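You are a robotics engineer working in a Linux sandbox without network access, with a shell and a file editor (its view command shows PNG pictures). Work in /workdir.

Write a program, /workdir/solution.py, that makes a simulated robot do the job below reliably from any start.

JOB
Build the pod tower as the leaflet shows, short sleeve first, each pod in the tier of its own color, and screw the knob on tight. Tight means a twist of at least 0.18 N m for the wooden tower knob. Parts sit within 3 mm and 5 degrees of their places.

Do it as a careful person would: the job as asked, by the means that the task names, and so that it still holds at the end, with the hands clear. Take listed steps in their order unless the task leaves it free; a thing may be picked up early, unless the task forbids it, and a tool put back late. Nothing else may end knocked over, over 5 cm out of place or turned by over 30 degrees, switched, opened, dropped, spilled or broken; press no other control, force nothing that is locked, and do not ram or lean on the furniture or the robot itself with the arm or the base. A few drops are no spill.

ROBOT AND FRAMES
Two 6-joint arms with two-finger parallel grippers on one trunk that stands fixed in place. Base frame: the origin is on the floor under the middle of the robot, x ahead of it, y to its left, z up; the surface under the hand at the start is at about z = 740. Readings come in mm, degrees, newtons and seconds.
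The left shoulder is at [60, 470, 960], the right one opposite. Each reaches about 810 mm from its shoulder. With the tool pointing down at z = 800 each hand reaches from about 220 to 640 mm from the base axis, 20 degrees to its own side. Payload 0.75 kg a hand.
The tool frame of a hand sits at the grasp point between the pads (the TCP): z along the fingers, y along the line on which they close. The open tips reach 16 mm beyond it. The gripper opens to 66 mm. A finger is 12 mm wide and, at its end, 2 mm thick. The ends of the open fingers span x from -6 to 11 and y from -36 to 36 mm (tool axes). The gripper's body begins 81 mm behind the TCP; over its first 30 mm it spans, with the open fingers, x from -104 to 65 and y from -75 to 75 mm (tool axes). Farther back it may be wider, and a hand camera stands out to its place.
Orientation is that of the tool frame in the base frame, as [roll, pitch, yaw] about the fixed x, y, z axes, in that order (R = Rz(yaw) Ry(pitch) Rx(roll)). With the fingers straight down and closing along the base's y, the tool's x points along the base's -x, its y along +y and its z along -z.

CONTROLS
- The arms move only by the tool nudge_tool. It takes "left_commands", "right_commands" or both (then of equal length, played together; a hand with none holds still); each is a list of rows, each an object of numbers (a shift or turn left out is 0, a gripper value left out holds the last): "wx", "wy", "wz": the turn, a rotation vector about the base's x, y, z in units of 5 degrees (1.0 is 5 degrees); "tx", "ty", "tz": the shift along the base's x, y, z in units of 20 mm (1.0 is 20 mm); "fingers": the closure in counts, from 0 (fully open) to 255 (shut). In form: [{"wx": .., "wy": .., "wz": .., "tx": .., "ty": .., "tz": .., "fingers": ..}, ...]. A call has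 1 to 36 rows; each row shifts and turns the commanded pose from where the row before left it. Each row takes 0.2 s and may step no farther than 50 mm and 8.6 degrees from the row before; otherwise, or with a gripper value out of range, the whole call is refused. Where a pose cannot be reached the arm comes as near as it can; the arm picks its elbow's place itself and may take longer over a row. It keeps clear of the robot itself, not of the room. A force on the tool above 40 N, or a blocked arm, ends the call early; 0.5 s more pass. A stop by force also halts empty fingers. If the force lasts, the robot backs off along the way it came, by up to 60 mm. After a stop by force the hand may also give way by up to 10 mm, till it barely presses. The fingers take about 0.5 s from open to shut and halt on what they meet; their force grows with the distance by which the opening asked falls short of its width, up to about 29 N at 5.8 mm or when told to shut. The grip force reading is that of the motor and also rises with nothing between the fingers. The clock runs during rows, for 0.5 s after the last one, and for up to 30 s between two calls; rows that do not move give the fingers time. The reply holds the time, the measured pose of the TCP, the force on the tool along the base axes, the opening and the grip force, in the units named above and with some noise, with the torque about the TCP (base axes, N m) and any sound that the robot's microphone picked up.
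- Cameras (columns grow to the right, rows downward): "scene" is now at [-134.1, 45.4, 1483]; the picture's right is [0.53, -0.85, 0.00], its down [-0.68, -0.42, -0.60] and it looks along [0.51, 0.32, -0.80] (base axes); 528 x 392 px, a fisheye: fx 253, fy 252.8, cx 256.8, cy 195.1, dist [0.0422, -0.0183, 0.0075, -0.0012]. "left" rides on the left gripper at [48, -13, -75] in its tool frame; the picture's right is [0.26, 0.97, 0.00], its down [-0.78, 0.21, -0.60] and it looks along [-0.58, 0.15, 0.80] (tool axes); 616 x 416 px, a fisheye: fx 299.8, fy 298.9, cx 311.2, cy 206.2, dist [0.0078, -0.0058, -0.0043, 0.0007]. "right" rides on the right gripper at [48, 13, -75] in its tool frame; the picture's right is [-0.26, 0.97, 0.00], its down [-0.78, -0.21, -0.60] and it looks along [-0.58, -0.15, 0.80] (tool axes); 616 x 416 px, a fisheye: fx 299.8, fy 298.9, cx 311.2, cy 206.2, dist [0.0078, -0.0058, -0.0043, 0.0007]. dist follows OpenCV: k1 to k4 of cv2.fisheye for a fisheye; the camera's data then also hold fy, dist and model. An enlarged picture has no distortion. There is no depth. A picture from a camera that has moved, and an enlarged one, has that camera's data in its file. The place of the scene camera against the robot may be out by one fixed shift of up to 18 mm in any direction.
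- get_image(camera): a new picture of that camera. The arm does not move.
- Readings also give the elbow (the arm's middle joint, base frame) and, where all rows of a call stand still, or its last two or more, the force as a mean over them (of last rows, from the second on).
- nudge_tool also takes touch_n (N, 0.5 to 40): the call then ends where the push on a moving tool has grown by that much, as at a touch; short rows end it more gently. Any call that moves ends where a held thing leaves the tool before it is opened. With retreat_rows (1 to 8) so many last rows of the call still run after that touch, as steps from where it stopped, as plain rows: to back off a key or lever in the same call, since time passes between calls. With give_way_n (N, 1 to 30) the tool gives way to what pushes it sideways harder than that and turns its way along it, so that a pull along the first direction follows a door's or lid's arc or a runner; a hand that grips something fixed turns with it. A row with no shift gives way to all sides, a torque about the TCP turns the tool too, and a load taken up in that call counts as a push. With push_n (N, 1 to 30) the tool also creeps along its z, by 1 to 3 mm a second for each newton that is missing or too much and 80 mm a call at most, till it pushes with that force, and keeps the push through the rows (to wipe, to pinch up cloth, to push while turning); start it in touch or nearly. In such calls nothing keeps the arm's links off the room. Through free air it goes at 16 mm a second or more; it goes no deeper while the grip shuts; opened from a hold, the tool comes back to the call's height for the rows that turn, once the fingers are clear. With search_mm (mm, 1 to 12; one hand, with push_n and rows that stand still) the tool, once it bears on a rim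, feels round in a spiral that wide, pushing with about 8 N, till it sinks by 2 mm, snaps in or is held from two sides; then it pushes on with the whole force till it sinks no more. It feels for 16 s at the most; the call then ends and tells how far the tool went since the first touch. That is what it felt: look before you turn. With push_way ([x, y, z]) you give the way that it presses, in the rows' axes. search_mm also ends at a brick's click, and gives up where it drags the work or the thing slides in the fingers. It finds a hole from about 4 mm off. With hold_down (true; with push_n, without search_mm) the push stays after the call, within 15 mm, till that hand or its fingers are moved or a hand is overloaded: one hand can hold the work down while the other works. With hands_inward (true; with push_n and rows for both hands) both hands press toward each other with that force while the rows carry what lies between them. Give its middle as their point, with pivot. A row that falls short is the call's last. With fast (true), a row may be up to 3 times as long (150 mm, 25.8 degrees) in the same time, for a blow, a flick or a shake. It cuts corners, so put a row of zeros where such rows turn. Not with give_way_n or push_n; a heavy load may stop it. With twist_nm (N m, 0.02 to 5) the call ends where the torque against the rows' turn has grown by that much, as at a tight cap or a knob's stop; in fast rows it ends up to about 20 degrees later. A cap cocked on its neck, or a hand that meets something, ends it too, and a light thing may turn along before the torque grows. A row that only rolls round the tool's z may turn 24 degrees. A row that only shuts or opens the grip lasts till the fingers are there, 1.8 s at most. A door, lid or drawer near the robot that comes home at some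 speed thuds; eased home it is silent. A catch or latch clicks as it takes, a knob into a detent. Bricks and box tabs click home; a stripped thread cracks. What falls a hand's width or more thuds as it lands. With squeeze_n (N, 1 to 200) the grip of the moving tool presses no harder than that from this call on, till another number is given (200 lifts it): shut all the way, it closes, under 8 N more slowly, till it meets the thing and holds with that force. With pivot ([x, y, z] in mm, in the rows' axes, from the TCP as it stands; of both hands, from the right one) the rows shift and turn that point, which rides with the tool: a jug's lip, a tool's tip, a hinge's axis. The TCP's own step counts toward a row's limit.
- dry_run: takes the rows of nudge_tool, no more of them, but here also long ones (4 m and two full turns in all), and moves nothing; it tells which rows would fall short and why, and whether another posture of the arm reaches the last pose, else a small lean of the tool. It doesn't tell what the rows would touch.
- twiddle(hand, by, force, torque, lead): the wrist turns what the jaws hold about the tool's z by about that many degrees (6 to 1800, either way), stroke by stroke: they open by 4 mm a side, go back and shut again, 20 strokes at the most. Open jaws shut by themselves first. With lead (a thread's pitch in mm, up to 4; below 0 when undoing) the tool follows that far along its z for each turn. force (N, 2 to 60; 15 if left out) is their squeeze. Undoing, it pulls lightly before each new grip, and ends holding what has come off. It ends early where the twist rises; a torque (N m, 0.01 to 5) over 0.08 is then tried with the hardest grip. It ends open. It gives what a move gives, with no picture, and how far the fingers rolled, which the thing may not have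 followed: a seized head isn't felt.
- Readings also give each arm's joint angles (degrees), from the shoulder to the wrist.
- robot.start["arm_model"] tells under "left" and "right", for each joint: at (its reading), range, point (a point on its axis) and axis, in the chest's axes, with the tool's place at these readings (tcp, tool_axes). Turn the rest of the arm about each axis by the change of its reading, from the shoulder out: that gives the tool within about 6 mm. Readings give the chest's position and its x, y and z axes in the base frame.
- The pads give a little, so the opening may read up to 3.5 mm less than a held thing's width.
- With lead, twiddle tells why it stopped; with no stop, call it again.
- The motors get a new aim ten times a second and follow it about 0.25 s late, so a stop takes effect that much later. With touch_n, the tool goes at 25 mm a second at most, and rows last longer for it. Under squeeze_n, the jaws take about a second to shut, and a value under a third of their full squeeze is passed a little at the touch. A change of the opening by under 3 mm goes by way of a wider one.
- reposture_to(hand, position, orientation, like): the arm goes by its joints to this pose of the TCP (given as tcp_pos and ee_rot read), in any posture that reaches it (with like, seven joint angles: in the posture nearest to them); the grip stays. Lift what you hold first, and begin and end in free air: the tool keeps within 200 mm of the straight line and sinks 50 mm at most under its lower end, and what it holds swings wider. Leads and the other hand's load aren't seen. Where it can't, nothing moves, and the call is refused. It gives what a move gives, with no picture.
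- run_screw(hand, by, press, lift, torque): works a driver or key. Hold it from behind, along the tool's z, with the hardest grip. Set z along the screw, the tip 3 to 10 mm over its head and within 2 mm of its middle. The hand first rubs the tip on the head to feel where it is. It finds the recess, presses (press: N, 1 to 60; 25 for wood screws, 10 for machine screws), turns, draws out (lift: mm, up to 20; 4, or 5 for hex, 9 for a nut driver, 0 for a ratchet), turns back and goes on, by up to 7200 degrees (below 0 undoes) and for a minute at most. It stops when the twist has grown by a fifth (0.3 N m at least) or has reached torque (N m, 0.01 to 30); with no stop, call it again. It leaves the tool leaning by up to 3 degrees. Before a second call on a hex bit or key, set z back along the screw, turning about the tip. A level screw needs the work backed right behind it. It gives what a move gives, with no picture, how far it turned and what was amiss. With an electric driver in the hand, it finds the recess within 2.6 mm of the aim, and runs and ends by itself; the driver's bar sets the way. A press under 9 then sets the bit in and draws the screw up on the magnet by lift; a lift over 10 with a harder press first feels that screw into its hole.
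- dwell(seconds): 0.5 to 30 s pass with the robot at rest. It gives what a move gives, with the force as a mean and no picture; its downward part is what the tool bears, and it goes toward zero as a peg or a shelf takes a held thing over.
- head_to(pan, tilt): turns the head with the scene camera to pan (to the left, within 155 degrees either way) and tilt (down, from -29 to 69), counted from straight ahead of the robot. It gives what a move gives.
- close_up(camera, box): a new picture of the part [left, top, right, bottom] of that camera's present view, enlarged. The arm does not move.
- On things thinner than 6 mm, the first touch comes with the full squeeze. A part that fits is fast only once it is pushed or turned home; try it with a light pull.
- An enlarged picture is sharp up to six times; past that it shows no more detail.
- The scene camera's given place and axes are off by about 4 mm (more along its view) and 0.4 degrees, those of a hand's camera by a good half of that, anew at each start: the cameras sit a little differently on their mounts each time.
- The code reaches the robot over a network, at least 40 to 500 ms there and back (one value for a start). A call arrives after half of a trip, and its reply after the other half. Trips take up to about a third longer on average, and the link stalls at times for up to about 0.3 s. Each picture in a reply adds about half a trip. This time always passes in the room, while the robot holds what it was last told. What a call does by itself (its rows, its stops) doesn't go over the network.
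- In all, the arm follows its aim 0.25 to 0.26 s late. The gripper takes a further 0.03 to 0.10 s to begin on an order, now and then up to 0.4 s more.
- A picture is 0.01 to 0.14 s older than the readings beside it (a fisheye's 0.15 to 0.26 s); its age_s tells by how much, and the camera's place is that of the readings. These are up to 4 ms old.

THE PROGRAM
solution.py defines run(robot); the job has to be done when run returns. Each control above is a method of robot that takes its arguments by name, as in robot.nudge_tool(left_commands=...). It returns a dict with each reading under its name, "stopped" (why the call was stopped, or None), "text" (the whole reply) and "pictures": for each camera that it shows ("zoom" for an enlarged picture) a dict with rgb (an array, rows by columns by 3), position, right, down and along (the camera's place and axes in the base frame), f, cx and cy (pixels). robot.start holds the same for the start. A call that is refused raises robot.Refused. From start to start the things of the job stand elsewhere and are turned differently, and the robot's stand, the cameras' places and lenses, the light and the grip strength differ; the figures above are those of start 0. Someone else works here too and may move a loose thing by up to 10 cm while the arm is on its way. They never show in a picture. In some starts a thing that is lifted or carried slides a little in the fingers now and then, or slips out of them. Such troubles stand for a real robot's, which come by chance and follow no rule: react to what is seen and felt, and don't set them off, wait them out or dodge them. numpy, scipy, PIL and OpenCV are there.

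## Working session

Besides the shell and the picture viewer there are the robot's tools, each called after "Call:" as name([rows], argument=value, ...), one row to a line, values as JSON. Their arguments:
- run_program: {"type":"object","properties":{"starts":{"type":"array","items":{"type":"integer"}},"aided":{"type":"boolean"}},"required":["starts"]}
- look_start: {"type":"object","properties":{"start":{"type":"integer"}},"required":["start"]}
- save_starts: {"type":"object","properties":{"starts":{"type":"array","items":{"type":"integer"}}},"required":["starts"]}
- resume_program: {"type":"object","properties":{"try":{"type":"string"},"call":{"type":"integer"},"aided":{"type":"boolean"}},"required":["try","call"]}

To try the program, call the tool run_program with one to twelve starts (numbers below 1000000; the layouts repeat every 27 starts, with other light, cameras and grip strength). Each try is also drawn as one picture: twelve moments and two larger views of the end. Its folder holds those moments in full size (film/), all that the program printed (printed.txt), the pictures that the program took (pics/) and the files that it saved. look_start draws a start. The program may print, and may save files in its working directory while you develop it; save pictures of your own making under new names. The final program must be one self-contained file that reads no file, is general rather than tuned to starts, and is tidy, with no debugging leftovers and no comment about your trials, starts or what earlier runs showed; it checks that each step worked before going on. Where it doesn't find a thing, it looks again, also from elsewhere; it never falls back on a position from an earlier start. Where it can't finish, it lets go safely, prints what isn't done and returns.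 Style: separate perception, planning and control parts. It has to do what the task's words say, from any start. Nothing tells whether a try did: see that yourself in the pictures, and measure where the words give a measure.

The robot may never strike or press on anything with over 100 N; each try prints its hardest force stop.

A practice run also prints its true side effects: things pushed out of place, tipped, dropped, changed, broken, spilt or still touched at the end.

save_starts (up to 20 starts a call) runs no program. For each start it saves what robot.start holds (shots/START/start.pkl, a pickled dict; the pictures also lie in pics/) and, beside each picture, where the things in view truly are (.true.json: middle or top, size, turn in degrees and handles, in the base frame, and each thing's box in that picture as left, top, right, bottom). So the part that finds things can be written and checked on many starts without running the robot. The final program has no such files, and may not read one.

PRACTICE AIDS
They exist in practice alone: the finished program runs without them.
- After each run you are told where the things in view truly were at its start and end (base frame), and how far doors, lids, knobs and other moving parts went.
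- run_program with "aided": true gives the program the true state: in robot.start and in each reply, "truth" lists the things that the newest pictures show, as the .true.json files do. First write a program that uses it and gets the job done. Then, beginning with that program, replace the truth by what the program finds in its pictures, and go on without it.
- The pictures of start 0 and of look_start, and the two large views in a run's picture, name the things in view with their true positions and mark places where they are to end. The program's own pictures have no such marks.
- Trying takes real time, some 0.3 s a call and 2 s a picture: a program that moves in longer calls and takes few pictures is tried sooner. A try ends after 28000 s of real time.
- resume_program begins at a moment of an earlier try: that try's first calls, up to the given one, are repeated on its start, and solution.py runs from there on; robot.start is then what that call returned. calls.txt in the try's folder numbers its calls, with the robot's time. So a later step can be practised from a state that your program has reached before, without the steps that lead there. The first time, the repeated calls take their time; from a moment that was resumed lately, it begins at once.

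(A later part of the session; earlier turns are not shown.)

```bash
        """Leans on the knob by degrees; tells whether the twist has grown to tight."""
        for lead in (3, 4, 5, 5.5, 6, 6, 6.5, 6.5, 7, 7, 7, 7):
            if arm.q[5] * SIDE[arm.hand] < -STROKE - 5:
                break
            arm.follow([arm.q - [0, 0, 0, 0, 0, lead * SIDE[arm.hand]]], rest=2, contact=True)
            if arm.twist > TIGHT + friction:
                arm.follow([], rest=2, contact=True)
                if arm.twist > TIGHT + friction - 0.04:
                    return True
        return False

    def turn_knob(self, arm, axis):
        """Screws the gripped knob down, stroke by stroke, until it is tight; ends over it with open fingers."""
        shape, frictions = SHAPES["knob"], [0.04]
        knob = arm.load.moved(arm.tool) if arm.load else self.world.tower[-1]
        for _ in range(16):
            if self.stroke(arm, axis):
                frictions.append(arm.twist)
            else:
                self.tight = self.tighten(arm, np.clip(np.median(frictions), 0, 0.1))
            if self.tight:
                break
            arm.relax()
            arm.fingers(just_open(shape) + 3)
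            arm.load = None
            arm.swing([np.r_[arm.q[:5], STROKE * SIDE[arm.hand]]], 400)
            knob = knob.at(Pose([*axis[:2], min(knob.pose.p[2] - 1, self.world.tip[2] - 7)]))
            knob, match = sight_part(self.eyes.hand(arm), knob)
            if match < GOOD_MATCH - 0.1:
                break
            axis = knob.pose.p
            grip = Pose(axis + (shape.pinch + PADS[2]) * UP, rz(arm.tool.yaw) @ TOOL_DOWN @ rz(180))
            grip = Pose(grip.p, tool_axes(arm.tool.yaw + 180, 0))
            arm.settle(grip, 0.7)
            arm.fingers(0)
        self.let_go(arm, shape, arm.tool.shifted(40 * UP))

    # ---- The whole job ----------------------------------------------------------------

    def here(self):
        return Site(self.world.foot.pose, footprint(self.world.foot.corners), [])

    def move(self, plan, what):
        if plan is None:
            raise Setback(f"found no way to {what}")
        self.pick(plan)
        self.place(plan.placing)

    def next_step(self):
        """Does the one thing that is needed next."""
        world, planner = self.world, self.planner
        if not world.tower:
            return self.seek("foot")
        kind, _ = world.open_seats()
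        for arm in self.arms.values():
            if arm.load:
                placing = None
                if arm.load.kind == kind and self.setbacks % 3 and self.site_ready:
                    placing = planner.placing(arm.hand, arm.load.shape, arm.load.pose.inv(), tower_seats(world))
                placing = placing or plan_setting_down(planner, arm.hand, arm.load, self.site or self.here())
                if placing is None:
                    raise Stuck(f"found no place to put the {arm.load.kind} down")
                return self.place(placing)
        if not self.site_ready:
            self.site = site = choose_site(planner)
            if site is None:
                raise Stuck("found no site within reach for the tower")
            if site.blockers:
                return self.move(plan_relay(planner, site.blockers[0], site), f"clear the {site.blockers[0].kind} away")
            if site.hand:
                return self.drag(site)
            for part in world.loose:
                if not ready(planner, part, site):
                    plan = plan_relay(planner, part, site)
                    if plan:
                        return self.move(plan, "")
            self.site_ready, self.site = True, None
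        parts = [part for part in world.loose if part.kind == kind]
        if not parts:
            return self.seek(kind)
        plan = planner.transfer(parts, tower_seats(world))
        return self.move(plan or plan_relay(planner, parts[self.setbacks % len(parts)], self.here()), f"move the {kind}")

    def build(self):
        self.site_ready, self.site = False, None
        self.set_up()
        for _ in range(60):
            if self.world.tower and self.world.open_seats()[0] is None:
                return
            try:
                self.next_step()
            except Setback as setback:
                print(f"Setback: {setback}.")
                self.setbacks += 1
                if self.setbacks > 7:
                    raise Stuck(str(setback)) from setback
            self.survey()
        raise Stuck("too many steps were needed")


def lower_end(load, tool):
    """The middle of a held part's lower face, in the tool's frame."""
    ends = load.pose.to_world([[0, 0, 0], [0, 0, load.shape.height]])
    return ends[tool.to_world(ends)[:, 2].argmin()]


def run(robot):
    builder = Builder(robot)
    try:
        builder.build()
        print("The tower is built and the knob is tight." if builder.tight else "The knob is not tight.")
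    except Stuck as reason:
        print(f"Not done: {reason}.")
E
sed -i 's/^from dataclasses/from contextlib import suppress\nfrom dataclasses/' dev/src/00_head.py
python - <<'E'
s=open('/workdir/dev/src/60_arm.py').read()
s=s.replace("""        self.slack = np.zeros(6)
        self.note(robot.start)""","""        self.slack = np.zeros(6)
        self.load = None  # the held part, in the tool's frame
        self.note(robot.start)""")
s=s.replace("""        self.opening = reply[self.hand + "_grip_width"]
""","""        self.opening = reply[self.hand + "_grip_width"]
        self.twist = reply[self.hand + "_ft_torque"][2]
""")
s=s.replace("""        before, slack, rows = self.q, np.clip(self.slack, -JOINT_PLAY, JOINT_PLAY), []
""","""        before, slack, rows = self.q, np.clip(self.slack, -JOINT_PLAY, JOINT_PLAY), []
        aim = self.q + self.sag(self.q) + self.slack
""")
s=s.replace("return not path or self.follow(path)","return self.follow(path, rest=1)")
s=s.replace('''    def fingers(self''','''    def lower(self, goal, allowance, speed=45.0):
        """Goes down to a pose where it may meet something; tells whether it got to within the allowance."""
        return self.line(goal, speed, contact=True) and self.tool.p[2] - goal.p[2] < allowance

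    def relax(self):
        """Stops pushing against whatever the hand touches."""
        self.follow([self.q])

    def fingers(self''')
open('/workdir/dev/src/60_arm.py','w').write(s)
s=open('/workdir/dev/src/70_build.py').read()
s=s.replace("hole = (arm.tool.inv() @ tool_at(0) @ arm.load.pose).R.T @ [0, 0, 0] + lower_end(arm.load, arm.tool)","hole = lower_end(arm.load, arm.tool)")
s=s.replace("            grip = Pose(axis + (shape.pinch + PADS[2]) * UP, rz(arm.tool.yaw) @ TOOL_DOWN @ rz(180))\n            grip = Pose(grip.p, tool_axes(arm.tool.yaw + 180, 0))\n","            grip = Pose(axis + (shape.pinch + PADS[2]) * UP, tool_axes(arm.tool.yaw + 180, 0))\n")
open('/workdir/dev/src/70_build.py','w').write(s)
E
cat > dev/v8.py <<'E'
# offline planning rehearsal on saved surveys
exec(open('/workdir/dev/v2.py').read().split("if __name__")[0])
models={h:ArmModel(h) for h in HANDS}
def desc(p): 
    t=p.part.pose@p.grip; return '%s%s t%d c%.1f r%d'%(''.join(w[0] for w in p.part.kind.split()),p.placing.hand[0].upper(),180-t.lean+.5,p.cost,p.placing.release)
for s in map(int,sys.argv[1:]):
    out=pickle.load(open(glob.glob(f'/workdir/runs/02[01]_start{s}/survey.pkl')[0],'rb')); t0=time.time()
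    v=View(mosaic([Camera(p) for p,t in out])); w=first_world(v); txt=[]
    def apply(w,p):
        w=w.without(p.part); q=Part(p.part.kind,p.placing.seat.pose)
        return replace(w,loose=w.loose+[q]) if p.placing.seat.on=='table' else replace(w,tower=w.tower+[q])
    print(s,'foot',w.foot.pose.p[:2].round(),'missing',w.missing())
    for i in range(12):
        pl=Planner(w,models); site=choose_site(pl)
        if site is None: txt.append('NO SITE'); break
        if site.blockers:
            p=plan_relay(pl,site.blockers[0],site)
            if p is None: txt.append('NO RELAY '+site.blockers[0].kind); break
            txt.append('clear '+desc(p)); w=apply(w,p)
        elif site.hand: txt.append('drag %s t%d to %s %s'%(site.hand,180-site.tool.lean+.5,site.pose.p[:2],spans(site.pose.p).round())); w=replace(w,tower=[w.foot.at(site.pose)])
        else:
            bad=[p for p in w.loose if not ready(pl,p,site)]
            if not bad: break
            p=plan_relay(pl,bad[0],site)
            if p is None: txt.append('NO RELAY2 '+bad[0].kind); break
            txt.append('early '+desc(p)); w=apply(w,p)
    print('   ',' | '.join(txt),'%.0fs'%(time.time()-t0)); txt=[]
    for i in range(22):
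        kind,_=w.open_seats()
        if kind is None: break
        pl=Planner(w,models); parts=[p for p in w.loose if p.kind==kind]
        if not parts: txt.append('MISSING'); break
        p=pl.transfer(parts,tower_seats(w)) or plan_relay(pl,parts[0],Site(w.foot.pose,footprint(w.foot.corners),[]))
        if p is None: txt.append('FAIL '+kind); break
        txt.append(('relay ' if p.placing.seat.on=='table' else '')+desc(p)); w=apply(w,p)
    print('   ',' | '.join(txt),'%.0fs'%(time.time()-t0))
E
timeout 550 python dev/v8.py 0 1 2 3
```

```text
0 foot [616. 123.] missing []
    clear rpL t10 c0.0 r0 | clear gpL t0 c0.0 r0 | clear gpL t20 c0.1 r0 | clear kL t0 c0.0 r0 | clear ssL t10 c0.0 r0 | drag left t42 to [370.  75.] [502. 627.] 8s
    ssL t30 c3.9 r54 | rtL t20 c1.8 r40 | rpL t30 c0.5 r10 | rpL t30 c0.6 r10 | rpL t30 c0.6 r10 | rpR t30 c0.7 r10 | lsL t0 c0.1 r0 | gtR t30 c0.8 r0 | gpL t0 c0.3 r10 | gpL t0 c0.3 r10 | gpR t20 c0.4 r10 | gpR t40 c0.8 r14 | fR t30 c0.3 r0 | kL t0 c0.1 r0 14s
1 foot [ 494. -210.] missing []
    clear kR t0 c0.0 r0 | drag right t42 to [ 370. -135.] [680. 456.] 6s
    ssL t40 c1.9 r40 | rtR t40 c1.8 r10 | rpL t30 c0.5 r10 | rpR t30 c0.5 r10 | rpR t30 c0.6 r10 | rpL t40 c1.0 r14 | lsR t0 c0.1 r0 | gtR t0 c0.5 r0 | gpR t0 c0.3 r10 | gpR t20 c0.6 r10 | gpR t30 c0.7 r10 | gpL t40 c1.0 r14 | fR t20 c0.2 r0 | kR t0 c0.2 r0 11s
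2 foot [453.  27.] missing ['long sleeve']
    drag right t42 to [415.  90.] [520. 663.] | early kR t40 c1.3 r0 8s
    ssL t30 c2.2 r54 | rtL t40 c1.5 r10 | rpR t30 c0.5 r10 | rpL t30 c0.5 r10 | rpL t30 c0.6 r10 | rpR t40 c1.7 r6 | MISSING 11s
3 foot [413.  60.] missing []
    early kR t40 c0.9 r0 9s
    ssL t40 c1.8 r40 | rtL t0 c1.8 r47 | rpR t30 c0.5 r10 | rpL t30 c0.5 r10 | rpL t30 c0.6 r10 | rpR t30 c0.6 r10 | lsL t30 c0.3 r0 | gtR t30 c1.0 r0 | gpL t0 c0.3 r10 | gpL t10 c0.3 r10 | gpR t20 c0.4 r10 | gpR t30 c0.6 r10 | fL t10 c0.1 r0 | kL t0 c0.3 r0 14s
```

```bash
cd /workdir && wc -l dev/src/* && cat dev/src/00_head.py dev/src/10_geometry.py dev/src/20_parts.py
```

```text
   17 dev/src/00_head.py
  235 dev/src/10_geometry.py
  238 dev/src/20_parts.py
  188 dev/src/30_edges.py
  149 dev/src/35_find.py
   63 dev/src/40_calib.py
  173 dev/src/45_world.py
  287 dev/src/50_plan.py
  119 dev/src/55_site.py
  126 dev/src/60_arm.py
  371 dev/src/70_build.py
 1966 total
"""Builds the pod tower: short sleeve, red tier, red pods, long sleeve, green tier,
green pods, ferrule and knob, on the post of the foot.

Lengths are in mm and angles in degrees, in the robot's base frame, unless noted.
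"""
import copy
import itertools
from collections import Counter
from contextlib import suppress
from dataclasses import dataclass, replace

import cv2
import numpy as np
from scipy.optimize import least_squares, linear_sum_assignment
from scipy.spatial import ConvexHull
from scipy.spatial.transform import Rotation


# ======================================================================================
# Geometry: poses, cameras and the arms' kinematics
# ======================================================================================

HANDS = ("left", "right")
SIDE = {"left": 1.0, "right": -1.0}
SHOULDER = {hand: np.array([60.0, 470.0 * SIDE[hand], 960.0]) for hand in HANDS}
UPPER_ARM = np.array([59.6, 0.0, 300.0])
FOREARM = 300.0
WRIST_TO_TCP = 199.7
FLANGE_TO_TOOL = np.array([[0.0, 0, 1], [0, 1, 0], [-1, 0, 0]])
TOOL_DOWN = np.diag([-1.0, 1, -1])
TABLE = 740.0
FULL_OPENING = 66.0
UP = np.array([0.0, 0, 1])


def rx(degrees):
    c, s = np.cos(np.radians(degrees)), np.sin(np.radians(degrees))
    return np.array([[1, 0, 0], [0, c, -s], [0, s, c]])


def ry(degrees):
    c, s = np.cos(np.radians(degrees)), np.sin(np.radians(degrees))
    return np.array([[c, 0, s], [0, 1, 0], [-s, 0, c]])


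def rz(degrees):
    c, s = np.cos(np.radians(degrees)), np.sin(np.radians(degrees))
    return np.array([[c, -s, 0], [s, c, 0], [0, 0, 1]])


def turn(vector):
    """The rotation matrix of a rotation vector in degrees."""
    return cv2.Rodrigues(np.radians(np.asarray(vector, float)))[0]


def turn_of(matrix):
    """The rotation vector, in degrees, of a rotation matrix."""
    return Rotation.from_matrix(matrix).as_rotvec(degrees=True)


def norm(v):
    return np.linalg.norm(v, axis=-1)


def unit(v):
    return v / (norm(v)[..., None] + 1e-12)


def heading(v):
    return np.degrees(np.arctan2(v[1], v[0]))


def angle_between(a, b):
    return np.degrees(np.arccos(np.clip(unit(a) @ unit(b), -1, 1)))


def wrap(angle, period=360.0):
    return (angle + period / 2) % period - period / 2


def ring(radius, z=0.0, count=32):
    a = np.linspace(0, 2 * np.pi, count, endpoint=False)
    return np.stack([radius * np.cos(a), radius * np.sin(a), np.full(count, float(z))], 1)


class Pose:
    """A rigid placement, or a stack of them: position p and axes R (as columns)."""

    def __init__(self, p=(0, 0, 0), R=None):
        self.p = np.array(p, float)
        self.R = np.eye(3) if R is None else np.array(R, float)

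    @staticmethod
    def stack(poses):
        return Pose([pose.p for pose in poses], [pose.R for pose in poses])

    def __getitem__(self, index):
        return Pose(self.p[index], self.R[index])

    def __matmul__(self, other):
        return Pose(self.p + (self.R @ other.p[..., None])[..., 0], self.R @ other.R)

    def inv(self):
        return Pose(-self.R.T @ self.p, self.R.T)

    def to_world(self, points):
        return np.asarray(points, float) @ self.R.T + self.p

    def to_local(self, points):
        return (np.asarray(points, float) - self.p) @ self.R

    def shifted(self, by):
        return Pose(self.p + by, self.R)

    def toward(self, other, share):
        return Pose(self.p + share * (other.p - self.p),
                    turn(share * turn_of(other.R @ self.R.T)) @ self.R)

    @property
    def yaw(self):
        return heading(self.R[:, 0])

    @property
    def lean(self):
        return angle_between(self.R[:, 2], UP)


def tool_axes(azimuth, tilt, roll=0.0):
    """Fingers down, then leaning their tips by tilt toward the azimuth."""
    return rz(azimuth) @ ry(-tilt) @ TOOL_DOWN @ rz(roll)


class Camera:
    """A picture with its lens and the pose from which it was taken."""

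    def __init__(self, picture):
        axes = np.array([picture["right"], picture["down"], picture["along"]], float).T
        u, _, v = np.linalg.svd(axes)
        self.told = self.pose = Pose(picture["position"], u @ v)
        self.focal = np.array([picture["f"], picture.get("fy", picture["f"])], float)
        self.centre = np.array([picture["cx"], picture["cy"]], float)
        self.dist = picture.get("dist")
        self.rgb = picture["rgb"]
        self.size = np.array(self.rgb.shape[1::-1])

    def at(self, pose):
        moved = copy.copy(self)
        moved.pose = pose
        return moved

    def _spread(self, angle):
        return 1 + sum(k * angle ** (2 * i + 2) for i, k in enumerate(self.dist))

    def pixel_of(self, local):
        if self.dist is None:
            flat = local[..., :2] / np.maximum(local[..., 2:], 1e-3)
        else:
            r = norm(local[..., :2]) + 1e-9
            angle = np.arctan2(r, local[..., 2])
            flat = local[..., :2] * (angle * self._spread(angle) / r)[..., None]
        return flat * self.focal + self.centre

    def project(self, points):
        return self.pixel_of(self.pose.to_local(points))

    def ray(self, pixels):
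        flat = (np.asarray(pixels, float) - self.centre) / self.focal
        if self.dist is not None:
            r = norm(flat) + 1e-9
            angle = r
            for _ in range(6):
                angle = r / self._spread(angle)
            local = np.concatenate([flat * (np.sin(angle) / r)[..., None], np.cos(angle)[..., None]], -1)
        else:
            local = unit(np.concatenate([flat, np.ones_like(flat[..., :1])], -1))
        return local @ self.pose.R.T

    def on_level(self, pixels, z):
        ray = self.ray(pixels)
        return self.pose.p + ray * ((z - self.pose.p[2]) / ray[..., 2])[..., None]

    def shows(self, pixels, margin=0):
        return np.all((pixels >= margin) & (pixels <= self.size - 1 - margin), axis=-1)


def arm_points(hand, q):
    """Elbow, wrist and tool pose of the nominal arm at six joint angles."""
    s = -SIDE[hand]
    R = rz(s * q[0]) @ ry(q[1])
    elbow = SHOULDER[hand] + R @ UPPER_ARM
    R = R @ ry(q[2] - 90)
    wrist = elbow + FOREARM * R[:, 0]
    R = R @ rx(s * q[3]) @ ry(q[4]) @ rx(s * q[5])
    return elbow, wrist, Pose(wrist + WRIST_TO_TCP * R[:, 0], R @ FLANGE_TO_TOOL)


def forward(hand, q):
    return arm_points(hand, q)[2]


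def inverse(hand, tool):
    """Joint angles of the nominal arm, elbow up and wrist bent down; NaN out of reach."""
    s = -SIDE[hand]
    wrist = tool.p - WRIST_TO_TCP * tool.R[..., 2] - SHOULDER[hand]
    x, y, z = np.moveaxis(wrist, -1, 0)
    upper = norm(UPPER_ARM)
    span = np.where((norm(wrist) > 100) & (norm(wrist) < upper + FOREARM), norm(wrist), np.nan)
    azimuth, slope = np.arctan2(y, x), np.arctan2(np.hypot(x, y), z)
    first = slope - np.arccos((span ** 2 + upper ** 2 - FOREARM ** 2) / (2 * span * upper))
    second = slope + np.arccos((span ** 2 + FOREARM ** 2 - upper ** 2) / (2 * span * FOREARM))
    shoulder = first - np.arctan2(UPPER_ARM[0], UPPER_ARM[2])
    along = np.stack([np.sin(second) * np.cos(azimuth), np.sin(second) * np.sin(azimuth), np.cos(second)], -1)
    across = np.stack([-np.sin(azimuth), np.cos(azimuth), 0 * azimuth], -1)
    m = np.stack([along, across, np.cross(along, across)], -2) @ tool.R @ FLANGE_TO_TOOL.T
    return np.degrees(np.stack([s * azimuth, shoulder, second - shoulder, s * np.arctan2(m[..., 1, 0], -m[..., 2, 0]),
                                np.arccos(np.clip(m[..., 0, 0], -1, 1)), s * np.arctan2(m[..., 0, 1], m[..., 0, 2])], -1))


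HAND_CAMERA = {
    "left": Pose([48.0, -12.46, -75.45], turn(np.degrees([-0.5444, -0.4187, 1.2652]))),
    "right": Pose([48.0, 12.46, -75.45], turn(np.degrees([-0.4482, -0.5833, 1.7599]))),
}


class ArmModel:
    """Where a hand and its camera truly are, given the joint readings."""

    # Spread of the joints' zeros, the base's shift and lean, the camera's shift and turn.
    SPREAD = np.array([2, 1, 1, 4, 3, 4] + [5, 5, 4] + [0.4, 0.4] + [3, 3, 3] + [0.3, 0.3, 0.3])

    def __init__(self, hand, errors=None):
        errors = np.zeros(len(self.SPREAD)) if errors is None else np.asarray(errors, float)
        self.hand = hand
        self.zeros = errors[:6]
        lean = turn([errors[9], errors[10], 0])
        self.base = Pose(SHOULDER[hand] + errors[6:9] - lean @ SHOULDER[hand], lean)
        mount = HAND_CAMERA[hand]
        self.mount = Pose(mount.p + errors[11:14], turn(errors[14:17]) @ mount.R)

    def tool(self, q):
        return self.base @ forward(self.hand, q + self.zeros)

    def joints(self, tool):
        return inverse(self.hand, self.base.inv() @ tool) - self.zeros

    def readings(self, camera):
        """The joint readings at which a picture of the hand's camera was taken."""
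        return inverse(self.hand, camera.told @ HAND_CAMERA[self.hand].inv())

    def locate(self, camera):
        return camera.at(self.tool(self.readings(camera)) @ self.mount)


# ======================================================================================
# Shapes of the parts and of the gripper
# ======================================================================================


def rounded_square(half, corner, z, count=48):
    """Points round a square with rounded corners."""
    along = np.linspace(-1, 1, count // 4 - 2) * (half - corner)
    arc = np.radians([30, 60])
    side = np.r_[np.stack([np.full_like(along, half), along], 1),
                 half - corner + corner * np.stack([np.cos(arc), np.sin(arc)], 1)]
    side = np.c_[side, np.full(len(side), float(z))]
    return np.concatenate([side @ rz(a).T for a in (0, 90, 180, 270)])


def lattice(*axes):
    """All points with coordinates from the given lists."""
    return np.array(list(itertools.product(*axes)), float)


class Solid:
    """A convex body, given by its corners."""

    def __init__(self, corners):
        self.corners = np.asarray(corners, float)
        self.planes = np.unique(ConvexHull(self.corners).equations.round(5), axis=0)

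    def hides(self, points, eye, margin):
        """Which of the points the body, grown by the margin, hides from the eye."""
        outside = points @ self.planes[:, :3].T + self.planes[:, 3] - margin
        rate = (eye - points) @ self.planes[:, :3].T
        share = -outside / np.where(abs(rate) < 1e-9, 1e-9, rate)
        enter = np.where(rate < 0, share, 0).max(1)
        leave = np.where(rate >= 0, share, 1).min(1)
        return np.maximum(enter, 0) < leave


class Shape:
    """A part's body and the edges that show in pictures; its origin is the middle of its underside.

    The fingers take it at the height pinch, where it is width wide. A square part looks the
    same every 90 degrees, a two-way part also upside down.
    """

    def __init__(self, paint, height, radius, pinch=0.0, width=0.0, square=False, two_way=False):
        self.paint, self.height, self.radius = paint, height, radius
        self.pinch, self.width, self.square, self.two_way = pinch, width, square, two_way
        self.solids, self.cones, self.curves, self.spots = [], [], [], {}

    def loop(self, points):
        self.curves.append((points, unit(np.roll(points, -1, 0) - np.roll(points, 1, 0))))
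        return self

    def rim(self, radius, z, centre=(0, 0), count=32):
        return self.loop(ring(radius, z, min(count, int(4 * radius))) + [*centre, 0])

    def cone(self, r0, z0, r1, z1, lower=True, upper=True):
        self.solids.append(Solid(np.r_[ring(r0, z0, 20), ring(r1, z1, 20)]))
        self.cones.append((r0, z0, r1, z1))
        for radius, z, sharp in ((r0, z0, lower), (r1, z1, upper)):
            if sharp:
                self.rim(radius, z)
        return self

    def slab(self, half, corner, z0, z1, count=48):
        self.solids.append(Solid(np.r_[rounded_square(half, corner, z0, 16), rounded_square(half, corner, z1, 16)]))
        return self.loop(rounded_square(half, corner, z0, count)).loop(rounded_square(half, corner, z1, count))

    def post(self, half, z0, z1):
        self.solids.append(Solid(lattice((-half, half), (-half, half), (z0, z1))))
        for x, y in lattice((-half, half), (-half, half)):
            self.curves.append((np.linspace([x, y, z0 + 2], [x, y, z1 - 2], 16), np.tile(UP, (16, 1))))
        return self

    def showing(self, paint, *points):
        """Names points of the surface that bear the paint."""
        self.spots[paint] = np.concatenate(points)
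        return self

    @property
    def corners(self):
        return np.concatenate([solid.corners for solid in self.solids])

    def hides(self, points, eye, margin):
        return np.any([solid.hides(points, eye, margin) for solid in self.solids], axis=0)

    def edges(self, eye):
        """Points of the edges and outlines that an eye sees, with their directions."""
        curves = list(self.curves)
        for r0, z0, r1, z1 in self.cones:
            cosine = (r0 - (r0 - r1) / (z1 - z0) * (eye[2] - z0)) / max(norm(eye[:2]), 1e-6)
            shares = np.linspace(0, 1, min(int(z1 - z0) // 2, 14) + 2)[1:-1, None]
            for sign in (1, -1) if abs(cosine) < 1 else ():
                out = rz(heading(eye) + sign * np.degrees(np.arccos(cosine)))[:, 0]
                low, high = r0 * out + z0 * UP, r1 * out + z1 * UP
                curves.append((low + shares * (high - low), np.tile(unit(high - low), (len(shares), 1))))
        points, tangents = (np.concatenate(column) for column in zip(*curves))
        seen = ~self.hides(points, eye, -0.4)
        return points[seen], tangents[seen]

    def flips(self):
        """The turns, end over end, after which it looks the same."""
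        return [Pose(), Pose([0, 0, self.height], ry(180))][:1 + self.two_way]

    def rests(self):
        """The ways in which it can lie on a level, with its middle over the origin; upright first."""
        rests = [Pose()]
        if not self.square:
            outline = np.unique([(side * r, z) for r0, z0, r1, z1 in self.cones
                                 for r, z in ((r0, z0), (r1, z1)) for side in (1, -1)], axis=0)
            hull = ConvexHull(outline)
            for ends, (out, up, offset) in zip(hull.simplices, hull.equations):
                wide = norm(outline[ends[0]] - outline[ends[1]]) > 9
                if wide and (out > 0.01 or (up > 0.99 and not self.two_way)):
                    axes = ry(90 + np.degrees(np.arctan2(up, out)))
                    rests.append(Pose([-axes[0, 2] * self.height / 2, 0, -offset], axes))
        return rests


HOLES = 34.0 * np.array([[1, 1], [-1, 1], [-1, -1], [1, -1]])
FOOT_PLATE, TIER_PLATE, POD_BODY, POST_TOP = 14.0, 5.0, 28.0, 169.0


def sleeve_shape(length):
    shape = Shape("steel", length, 10.5, length - 13, 21, two_way=True)
    shape.cone(10.5, 0.2, 10.5, length - 0.2).rim(6.9, length - 0.4).rim(6.9, 0.4)
    shape.showing("steel", ring(10.5, 6, 10), ring(10.5, length - 6, 10))
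    return shape.showing("dark", ring(3, 0, 8), ring(3, length, 8))


def tier_shape(paint):
    shape = Shape(paint, 24, 82, 16.5, 19, square=True).slab(61, 12, 0, TIER_PLATE, 64)
    shape.slab(9.4, 4, TIER_PLATE, 24, 24).loop(rounded_square(5, 0.5, 24, 20))
    for hole in HOLES:
        shape.rim(20.3, TIER_PLATE, hole, 20)
    bar = lattice(np.linspace(-54, 54, 9), (-6, 6), [TIER_PLATE])
    return shape.showing(paint, bar, bar @ rz(90))


def pod_shape(paint):
    shape = Shape(paint, 44, 23, 36, 46).cone(15.4, 0, 19.7, POD_BODY, upper=False).cone(22.8, POD_BODY, 22.8, 44)
    shape.showing(paint, ring(17, 44, 12), ring(22.8, 36, 10), ring(17.6, 14, 10), ring(9, 0, 6))
    return shape.rim(11.6, 44).showing("pale", ring(8.5, 44, 10))


SHAPES = {
    "foot": Shape("dark", POST_TOP, 87, 75, 9, square=True).slab(61.8, 4, 0.7, FOOT_PLATE - 0.7, 80)
    .post(4.45, FOOT_PLATE, 138).cone(2.85, 143, 2.85, POST_TOP - 0.6, lower=False)
    .showing("dark", rounded_square(52, 4, FOOT_PLATE, 32)),
    "red tier": tier_shape("red"),
    "green tier": tier_shape("green"),
    "red pod": pod_shape("red"),
    "green pod": pod_shape("green"),
    "knob": Shape("wood", 34, 17, 23.5, 34).cone(11, 0, 11, 18, upper=False).cone(17, 18, 17, 29)
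    .cone(17, 29, 12, 34, lower=False).showing("wood", ring(8, 34, 10), ring(14.5, 31.5, 10), ring(14, 18, 10)),
    "ferrule": Shape("brass", 12, 14, 6, 28, two_way=True).cone(14, 0, 14, 12).rim(3.6, 11.6).rim(3.6, 0.4)
    .showing("brass", ring(9.5, 12, 12), ring(9.5, 0, 12)),
    "long sleeve": sleeve_shape(54),
    "short sleeve": sleeve_shape(28),
}


def leaflet_steps():
    """The leaflet's steps: a kind of part, the kind that bears it, and its seats in the bearer's frame."""
    steps, level = [], FOOT_PLATE
    for kind in ("short sleeve", "red tier", "long sleeve", "green tier", "ferrule", "knob"):
        steps.append((kind, "foot", [Pose([0, 0, level])]))
        if kind.endswith("tier"):
            steps.append((kind.replace("tier", "pod"), kind, [Pose([*hole, TIER_PLATE - POD_BODY]) for hole in HOLES]))
        level += SHAPES[kind].height
    return steps


STEPS = leaflet_steps()
ALL_KINDS = ["foot"] + [kind for kind, _, seats in STEPS for _ in seats]


class Part:
    """One thing of the job and where it is thought to be."""

    def __init__(self, kind, pose, shape=None):
        self.kind, self.pose = kind, pose
        self.shape = shape or SHAPES[kind]

    def at(self, pose):
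        return Part(self.kind, pose, self.shape)

    def moved(self, motion):
        return self.at(motion @ self.pose)

    @property
    def middle(self):
        return self.pose.to_world([0, 0, self.shape.height / 2])

    @property
    def corners(self):
        return self.pose.to_world(self.shape.corners)

    def hides(self, points, eye, margin):
        return self.shape.hides(self.pose.to_local(points), self.pose.to_local(eye), margin)


# Cuts through a finger: where along the tool's z, from and to along its x, and the thickness.
FINGER = np.array([[16, -4, 8, 2.5], [-55, -25, 34, 24], [-78, -25, 34, 38]])
PADS = np.array([2.0, 0, 8])  # where in the tool's frame a part is pinched


def fingers_at(tool, opening):
    """The two fingers, as a thing that may hide others."""
    shape = Shape("dark", 0, 110)
    shape.solids = [Solid(np.concatenate([lattice((x0, x1), side * (opening / 2 + np.array([0, thick])), [z])
                                          for z, x0, x1, thick in FINGER])) for side in (1, -1)]
    return Part("fingers", tool, shape)


def finger_points():
    """Points on the outside of the shut fingers."""
    points = []
    for z in np.arange(16, -79, -5.0):
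        x0, x1, thick = (np.interp(-z, -FINGER[:, 0], column) for column in FINGER.T[1:])
        points.append(lattice(np.linspace(x0, x1, int(x1 - x0) // 8 + 2), (-thick, -2.5, 2.5, thick), [z]))
    return np.concatenate(points)


def body_points():
    """Points on the gripper's rail, motor, two cameras and wrist."""
    boxes = (((-24, 30), (-75, 75), (-106, -78)), ((-42, 18), (-20, 20), (-133, -85)),
             ((-114, -42), (-21, 21), (-130, -90)), ((30, 67), (-26, 26), (-110, -72)),
             ((-32, 32), (-32, 32), (-235, -110)))
    points = []
    for box in boxes:
        inside = lattice(*(np.linspace(low, high, (high - low) // 13 + 2) for low, high in box))
        points.append(inside[(inside[..., None] == box).any((1, 2))])
    return np.concatenate(points)


FINGER_POINTS, BODY_POINTS = finger_points(), body_points()
```

```bash
cd /workdir && cat dev/src/30_edges.py dev/src/35_find.py
```

```text
# ======================================================================================
# Perception: laying the parts' shapes over the edges and colours in a picture
# ======================================================================================

# Range of hue and least saturation of each paint, in the plane of log(red / green), log(blue / green).
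PAINTS = {"red": (-22, 25, 0.4), "green": (175, 245, 0.28), "brass": (-105, -64, 0.3), "wood": (-68, -30, 0.2),
          "steel": (80, 175, 0.0)}
WHITE = np.array([0.03, -0.1], np.float32)


def sample(image, pixels):
    """The image's values at an array of pixel positions with two leading axes."""
    pixels = np.clip(pixels, -1e4, 1e4).astype(np.float32)
    return cv2.remap(image, pixels[..., 0], pixels[..., 1], cv2.INTER_LINEAR, borderMode=cv2.BORDER_REPLICATE)


def blurred(image, sigma):
    return cv2.GaussianBlur(image.astype(np.float32), (0, 0), sigma)


def disc(radius):
    return cv2.getStructuringElement(cv2.MORPH_ELLIPSE, (2 * int(radius) + 1,) * 2)


def nudge(frame, step):
    """The motion that shifts and turns by the six values of step, in and about the frame."""
    return frame @ Pose(step[:3], turn(step[3:])) @ frame.inv()


class Sight:
    """What a camera can see past the things that are in its way."""

    def __init__(self, camera, screens=()):
        self.camera, self.screens = camera, list(screens)

    def behind(self, things):
        """The same sight with more things in the way."""
        sight = copy.copy(self)
        sight.screens = self.screens + list(things)
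        return sight

    def covered_by(self, parts, margin=0):
        """Which pixels the parts cover."""
        cover = np.zeros(self.camera.size[::-1], np.uint8)
        for part in parts:
            for solid in part.shape.solids:
                pixels = self.camera.project(part.pose.to_world(solid.corners))
                cv2.fillConvexPoly(cover, cv2.convexHull(np.clip(pixels, -1e4, 1e4).round().astype(np.int32)), 1)
        return cv2.dilate(cover, disc(margin)) > 0

    def unhidden(self, points, part, fellows=()):
        """Which of the part's points are in the picture and not behind a fellow or a screen."""
        camera, eye = self.camera, self.camera.pose.p
        seen = camera.shows(camera.project(points), 3) & (camera.pose.to_local(points)[:, 2] > 15)
        for other in [*fellows, *self.screens]:
            sizes = [np.hypot(p.shape.radius, p.shape.height / 2) / norm(p.middle - eye) for p in (part, other)]
            apart = np.radians(angle_between(part.middle - eye, other.middle - eye))
            if other is not part and seen.any() and apart < np.arcsin(np.minimum(sizes, 1)).sum():
                seen[seen] = ~other.hides(points[seen], eye, -0.4 if other in fellows else 0.6)
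        return seen

    def edges(self, parts):
        """Visible edge points of the parts, their pixels, the normals there and the pixels per mm."""
        camera, eye = self.camera, self.camera.pose.p
        found = []
        for part in parts:
            points, tangents = part.shape.edges(part.pose.to_local(eye))
            points, tangents = part.pose.to_world(points), tangents @ part.pose.R.T
            found.append(np.c_[points, tangents][self.unhidden(points, part, parts)])
        points, tangents = np.split(np.concatenate(found), 2, axis=1)
        pixels = camera.project(points)
        normals = unit(camera.project(points + 0.2 * tangents) - pixels) @ [[0, 1], [-1, 0]]
        across = unit(np.cross(tangents, points - eye))
        scale = abs(((camera.project(points + 0.2 * across) - pixels) * normals).sum(1)) / 0.2
        return points, pixels, normals, scale

    def share_in_sight(self, part):
        """The share of the part's edges that nothing else hides."""
        points = part.pose.to_world(part.shape.edges(part.pose.to_local(self.camera.pose.p))[0])
        return self.unhidden(points, part).mean()


class View(Sight):
    """A picture, prepared for finding edges and colours."""

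    def __init__(self, camera, screens=()):
        super().__init__(camera, screens)
        self.image = blurred(np.log(camera.rgb + np.float32(20)), 0.8)
        smooth = np.log(blurred(camera.rgb, 1.2) + 4)
        self.tint = smooth[..., ::2] - smooth[..., 1:2] - WHITE
        self.light = smooth.mean(2)
        self._maps = {}

    def paint(self, name):
        """Where the picture shows that paint."""
        if name not in self._maps:
            hue, saturation = np.degrees(np.arctan2(self.tint[..., 1], self.tint[..., 0])), norm(self.tint)
            light = self.light - np.percentile(self.light[::4, ::4], 60)
            first, last, least = PAINTS.get(name, (0, 0, 0))
            plain = {"dark": light < -0.35, "pale": (light > 0) & (saturation < 0.3),
                     "steel": (light < 0.25) & (saturation < 0.15),
                     "speck": cv2.morphologyEx(light, cv2.MORPH_BLACKHAT, np.ones((25, 25))) > 0.3}
            shows = ((hue - first) % 360 < last - first) & (saturation > least) | plain.get(name, False)
            self._maps[name] = shows.astype(np.float32)
        return self._maps[name]

    def nearest_edges(self, pixels, normals, reach):
        """Offset along each normal of the likeliest edge within reach pixels, and its clearness, 0 to 1."""
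        steps = np.linspace(-1, 1, 25)
        lines = pixels[:, None] + (reach[:, None] * steps)[..., None] * normals[:, None]
        along = (normals @ [[0, 1], [-1, 0]])[:, None]
        rise = sum(sample(self.image, lines + k * along + normals[:, None])
                   - sample(self.image, lines + k * along - normals[:, None]) for k in (-1.5, 0, 1.5)) / 3
        strength = norm(rise)
        peak = (strength[:, 1:-1] >= strength[:, :-2]) & (strength[:, 1:-1] >= strength[:, 2:])
        merit = peak * np.sqrt(strength[:, 1:-1]) * np.exp(-steps[1:-1] ** 2)
        rows, best = np.arange(len(pixels)), merit.argmax(1) + 1
        low, top, high = (strength[rows, best + k] for k in (-1, 0, 1))
        fine = np.clip(0.5 * (high - low) / (2 * top - low - high + 1e-9), -0.5, 0.5)
        offset = (steps[best] + fine / 12) * reach
        agreement, grain = self._grain((pixels + offset[:, None] * normals)[None], normals, 1.0)
        aligned = np.clip(4 * agreement[0] / (grain[0] + 1e-6) - 2, 0, 1)
        return offset, peak.any(1) * aligned * np.clip((top - 0.02) / 0.06, 0, 1)

    def _grain(self, pixels, normals, blur):
        """How strongly the picture is edged across each normal, and in whatever direction."""
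        blur = max(round(blur * 2) / 2, 0.5)
        if blur not in self._maps:
            gx, gy = (cv2.Sobel(self.image, -1, 1 - k, k) / 4 for k in (0, 1))
            tensor = np.stack([(gx * gx - gy * gy).sum(2), 2 * (gx * gy).sum(2)], -1)
            self._maps[blur] = blurred(tensor / np.sqrt(norm(tensor) + 1e-6)[..., None], blur) * (1 + blur / 2)
        doubled = np.stack([normals[..., 0] ** 2 - normals[..., 1] ** 2, 2 * normals[..., 0] * normals[..., 1]], -1)
        tensor = sample(self._maps[blur], pixels)
        return np.maximum((tensor * doubled).sum(-1), 0), norm(tensor)

    def painted(self, part, shifts=np.zeros((1, 3))):
        """The share of the part's paints that shows where it should, after each of the shifts."""
        share, eye = np.ones(len(shifts)), self.camera.pose.p
        for paint, spots in part.shape.spots.items():
            points = part.pose.to_world(spots)
            points = points[self.unhidden(points, part) & ~part.hides(points + 3 * unit(eye - points), eye, 0.5)]
            if len(points) > 3:
                share *= sample(self.paint(paint), self.camera.project(points + shifts[:, None])).mean(1)
        return share

    def merits(self, parts, shifts, blur):
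        """How well the parts match the picture after each of the shifts; blur is in mm."""
        points, _, normals, scale = self.edges(parts)
        if len(points) < 20:
            return np.zeros(len(shifts))
        edged = self._grain(self.camera.project(points + shifts[:, None]), normals, blur * np.median(scale))[0]
        return (edged / (edged + 0.12)).sum(1) / (len(points) + 10) * (0.4 + 0.6 * self.painted(parts[-1], shifts))


def best_motion(views, parts, turns, shifts, blur):
    """The one of the turns, followed by one of the shifts, that matches the parts best with the pictures."""
    merits = np.array([sum(view.merits([part.moved(motion) for part in parts], shifts, blur) for view in views)
                       for motion in turns])
    row, column = np.unravel_index(merits.argmax(), merits.shape)
    return turns[row].shifted(shifts[column])


def fit(views, parts, frame, spread, reaches=(3.0, 2.0, 1.2, 0.8)):
    """The motion, of about that spread in the frame, that lays the parts on the pictures' edges.

    Also gives the share of the visible edge points that were found.
    """
    step, spread = np.zeros(6), np.asarray(spread, float)
    for reach in reaches:
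        motion, rows = nudge(frame, step), []
        probes = [nudge(frame, step + 0.01 * e) @ motion.inv() for e in np.eye(6)]
        for view in views:
            points, pixels, normals, scale = view.edges([part.moved(motion) for part in parts])
            if len(points):
                offset, clear = view.nearest_edges(pixels, normals, reach * scale + 1.5)
                slopes = [((view.camera.project(p.to_world(points)) - pixels) * normals).sum(1) / 0.01 for p in probes]
                rows.append(np.c_[np.stack([offset, *slopes], 1) / (0.15 * scale + 0.3)[:, None], clear])
        if sum(map(len, rows)) < 12:
            return Pose(), 0.0
        rows, change = np.concatenate(rows), np.zeros(6)
        offset, slopes, clear = rows[:, 0], rows[:, 1:7], rows[:, 7]
        for width in (3 * reach, 2 * reach, 1.5 * reach, 1.5 * reach):
            weight = clear / (1 + ((offset - slopes @ change) / width) ** 2) ** 2 / 2.5 ** 2
            change = np.linalg.solve(slopes.T @ (slopes * weight[:, None]) + np.diag(spread ** -2),
                                     slopes.T @ (weight * offset) - step / spread ** 2)
        step = step + change
    return nudge(frame, step), float(np.mean(clear * (abs(offset - slopes @ change) < 2.5)))

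# ======================================================================================
# Perception: finding the parts, the table and whatever else stands on it
# ======================================================================================

NEAR, FAR, WIDE = 150.0, 900.0, 750.0  # the stretch of the table's level that is mapped
CELL = 2.5
ON_TABLE = (4, 4, 0.01, 0.01, 0.01, 5)  # spread of a resting part's pose
GOOD_MATCH = 0.55


def level_points(cell, z=TABLE):
    """A grid over the mapped stretch: rows run from far to near, columns from left to right."""
    x, y = np.meshgrid(np.arange(FAR, NEAR, -cell), np.arange(WIDE, -WIDE, -cell), indexing="ij")
    return np.stack([x, y, np.full_like(x, z)], -1)


def cell_of(points):
    """Column and row in the maps, not rounded."""
    return (np.array([WIDE, FAR]) - np.asarray(points)[..., 1::-1]) / CELL


def footprint(points):
    """The cells of the map under the points' convex hull."""
    cells = np.zeros((int((FAR - NEAR) / CELL), int(2 * WIDE / CELL)), np.uint8)
    return cv2.fillConvexPoly(cells, cv2.convexHull((cell_of(points) * 16).round().astype(np.int32)), 1, shift=4) > 0


def distance_to(cells):
    """The distance from each cell of the map to the nearest of those cells."""
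    return np.maximum(CELL * cv2.distanceTransform((~cells).astype(np.uint8), cv2.DIST_L2, 5) - 0.5, 0)


def look_up(cells, points):
    """A map's values under the points."""
    column, row = np.clip(cell_of(points).round().astype(int), 0, np.array(cells.shape[1::-1]) - 1).T
    return cells[row, column]


def flat_shifts(reach, step):
    steps = np.arange(-(reach // step), reach // step + 1) * step
    return lattice(steps, steps, [0])


def mosaic(cameras):
    """One camera that looks straight down, with 1 mm pixels on the table, made of pictures from one place."""
    points, eye = level_points(1.0), cameras[0].pose.p
    rgb, best = np.zeros(points.shape, np.uint8), np.full(points.shape[:2], -np.inf)
    for camera in cameras:
        pixels = cv2.resize(camera.project(level_points(5.0) + [-2, -2, 0]).astype(np.float32), best.shape[::-1])
        inside = np.minimum(pixels, camera.size - 1 - pixels).min(-1)
        worth = np.where(inside > 0, inside + camera.focal[0], inside)
        rgb[worth > best] = sample(camera.rgb, pixels)[worth > best]
        best = np.maximum(best, worth)
    return Camera({"rgb": rgb, "position": eye, "right": [0, -1, 0], "down": [-1, 0, 0], "along": [0, 0, -1],
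                   "f": eye[2] - TABLE, "cx": WIDE - eye[1], "cy": FAR - eye[0]})


def likely_places(view, shape, region):
    """Places on the table where the shape's paint shows and nothing known accounts for it."""
    points = level_points(2 * CELL, TABLE + min(shape.height * 0.7, 12 if shape.square else 40))
    pixels = view.camera.project(points)
    paint = view.paint(shape.paint) * ~view.covered_by(view.screens, 3)
    if shape.paint == "steel":
        paint = paint * view.paint("speck")
    cover = sample(paint, pixels) * view.camera.shows(pixels) * region[::2, ::2]
    size = shape.radius / (2 * CELL)
    cover = blurred(cover, 0.6 * size) - blurred(cover, 1.8 * size)
    peaks = (cover >= cv2.dilate(cover, disc(size))) & (cover > 0.1)
    return points[peaks][np.argsort(-cover[peaks])][:14, :2]


def refit(view, part, spread=ON_TABLE):
    """The part laid exactly on the picture, and how well it matches there, 0 to 1."""
    motion, share = fit([view], [part], Pose(part.middle), spread)
    part = part.moved(motion)
    return part, share * min(1.0, 0.3 + view.painted(part)[0]) * min(1.0, 0.5 + view.share_in_sight(part))


def yaws_about(place, angles):
    return [nudge(Pose(place), [0, 0, 0, 0, 0, angle]) for angle in angles]


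def match_near(view, kind, place, rest, spread=ON_TABLE):
    """The best match for a part that rests in the given way near the place."""
    part = Part(kind, rest.shifted([*place, TABLE]))
    angles = range(0, 90, 5) if part.shape.square else range(0, 360, 15) if 5 < rest.lean < 175 else [0]
    shifts = flat_shifts(18 + 0.4 * part.shape.height * (not part.shape.square), 3)
    return refit(view, part.moved(best_motion([view], [part], yaws_about(part.middle, angles), shifts, 2.0)), spread)


def find_parts(view, wanted, region, fallen=False, spread=ON_TABLE, witnesses=()):
    """Looks in a region of the table for upright, or for fallen, parts of the wanted kinds.

    Other views may bear witness where two matches vie with each other.
    """
    found = []
    for _, kinds in itertools.groupby(SHAPES, lambda k: (SHAPES[k].paint, SHAPES[k].square)):
        missing = [kind for kind in kinds for _ in range(wanted.count(kind))]
        if not missing:
            continue
        rest_of_view = view.behind(found)
        matches = [match_near(rest_of_view, kind, place, rest, spread)
                   for place in likely_places(rest_of_view, SHAPES[missing[0]], region) for kind in sorted(set(missing))
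                   for rest in (SHAPES[kind].rests()[1:] if fallen else [Pose()])]
        ranks = {part: match + 2 * sum(w.merits([part], flat_shifts(3, 1), 1.0).max() / len(witnesses) for w in witnesses)
                 for part, match in matches if match > GOOD_MATCH}
        for part in sorted(ranks, key=ranks.get, reverse=True):
            if part.kind in missing and not any(overlap(part, other) for other in found):
                missing.remove(part.kind)
                found.append(part)
    return found


def overlap(a, b):
    """Whether two resting parts would take up the same room."""
    sizes = [0.7 * p.shape.radius if p.shape.square else min(p.shape.radius, p.shape.height / 2) for p in (a, b)]
    return norm((a.middle - b.middle)[:2]) < 0.9 * sum(sizes) + 8 * (a.shape.paint == b.shape.paint)


def bare_table(view):
    """Which pixels of a mosaic show the bare table top."""
    middle = np.s_[250:550:4, 300:-300:4]
    tint = np.median(view.tint[middle].reshape(-1, 2), axis=0)
    bare = (norm(blurred(view.tint, 1.5) - tint) < 0.13) & (view.light > np.median(view.light[middle]) - 0.9)
    bare = cv2.morphologyEx(bare.astype(np.uint8), cv2.MORPH_OPEN, disc(2))
    _, patches, stats, _ = cv2.connectedComponentsWithStats(bare)
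    return patches == 1 + stats[1:, cv2.CC_STAT_AREA].argmax(), bare > 0


def table_top(view):
    """The cells of the map that lie on the table."""
    outline = cv2.convexHull(cv2.findNonZero(bare_table(view)[0].astype(np.uint8)))
    top = cv2.fillConvexPoly(np.zeros(view.light.shape, np.float32), outline, 1)
    return sample(top, view.camera.project(level_points(CELL))) > 0.5


def clutter_heights(view, parts, table):
    """How high, at the most, things that are no part of the job stand on each cell of the table."""
    strange = ~bare_table(view)[1] & ~view.covered_by(parts, 6)
    strange = cv2.morphologyEx(strange.astype(np.float32), cv2.MORPH_OPEN, disc(5))
    strange = cv2.morphologyEx(strange, cv2.MORPH_CLOSE, disc(5))
    hidden = np.maximum(strange, view.covered_by(parts, 6))
    standing = table & (sample(strange, view.camera.project(level_points(CELL))) > 0.5)
    heights = np.zeros(table.shape, np.float32)
    for height in range(20, 300, 20):
        heights[standing] = height
        standing &= sample(hidden, view.camera.project(level_points(CELL, TABLE + height))) > 0.5
    return heights
```

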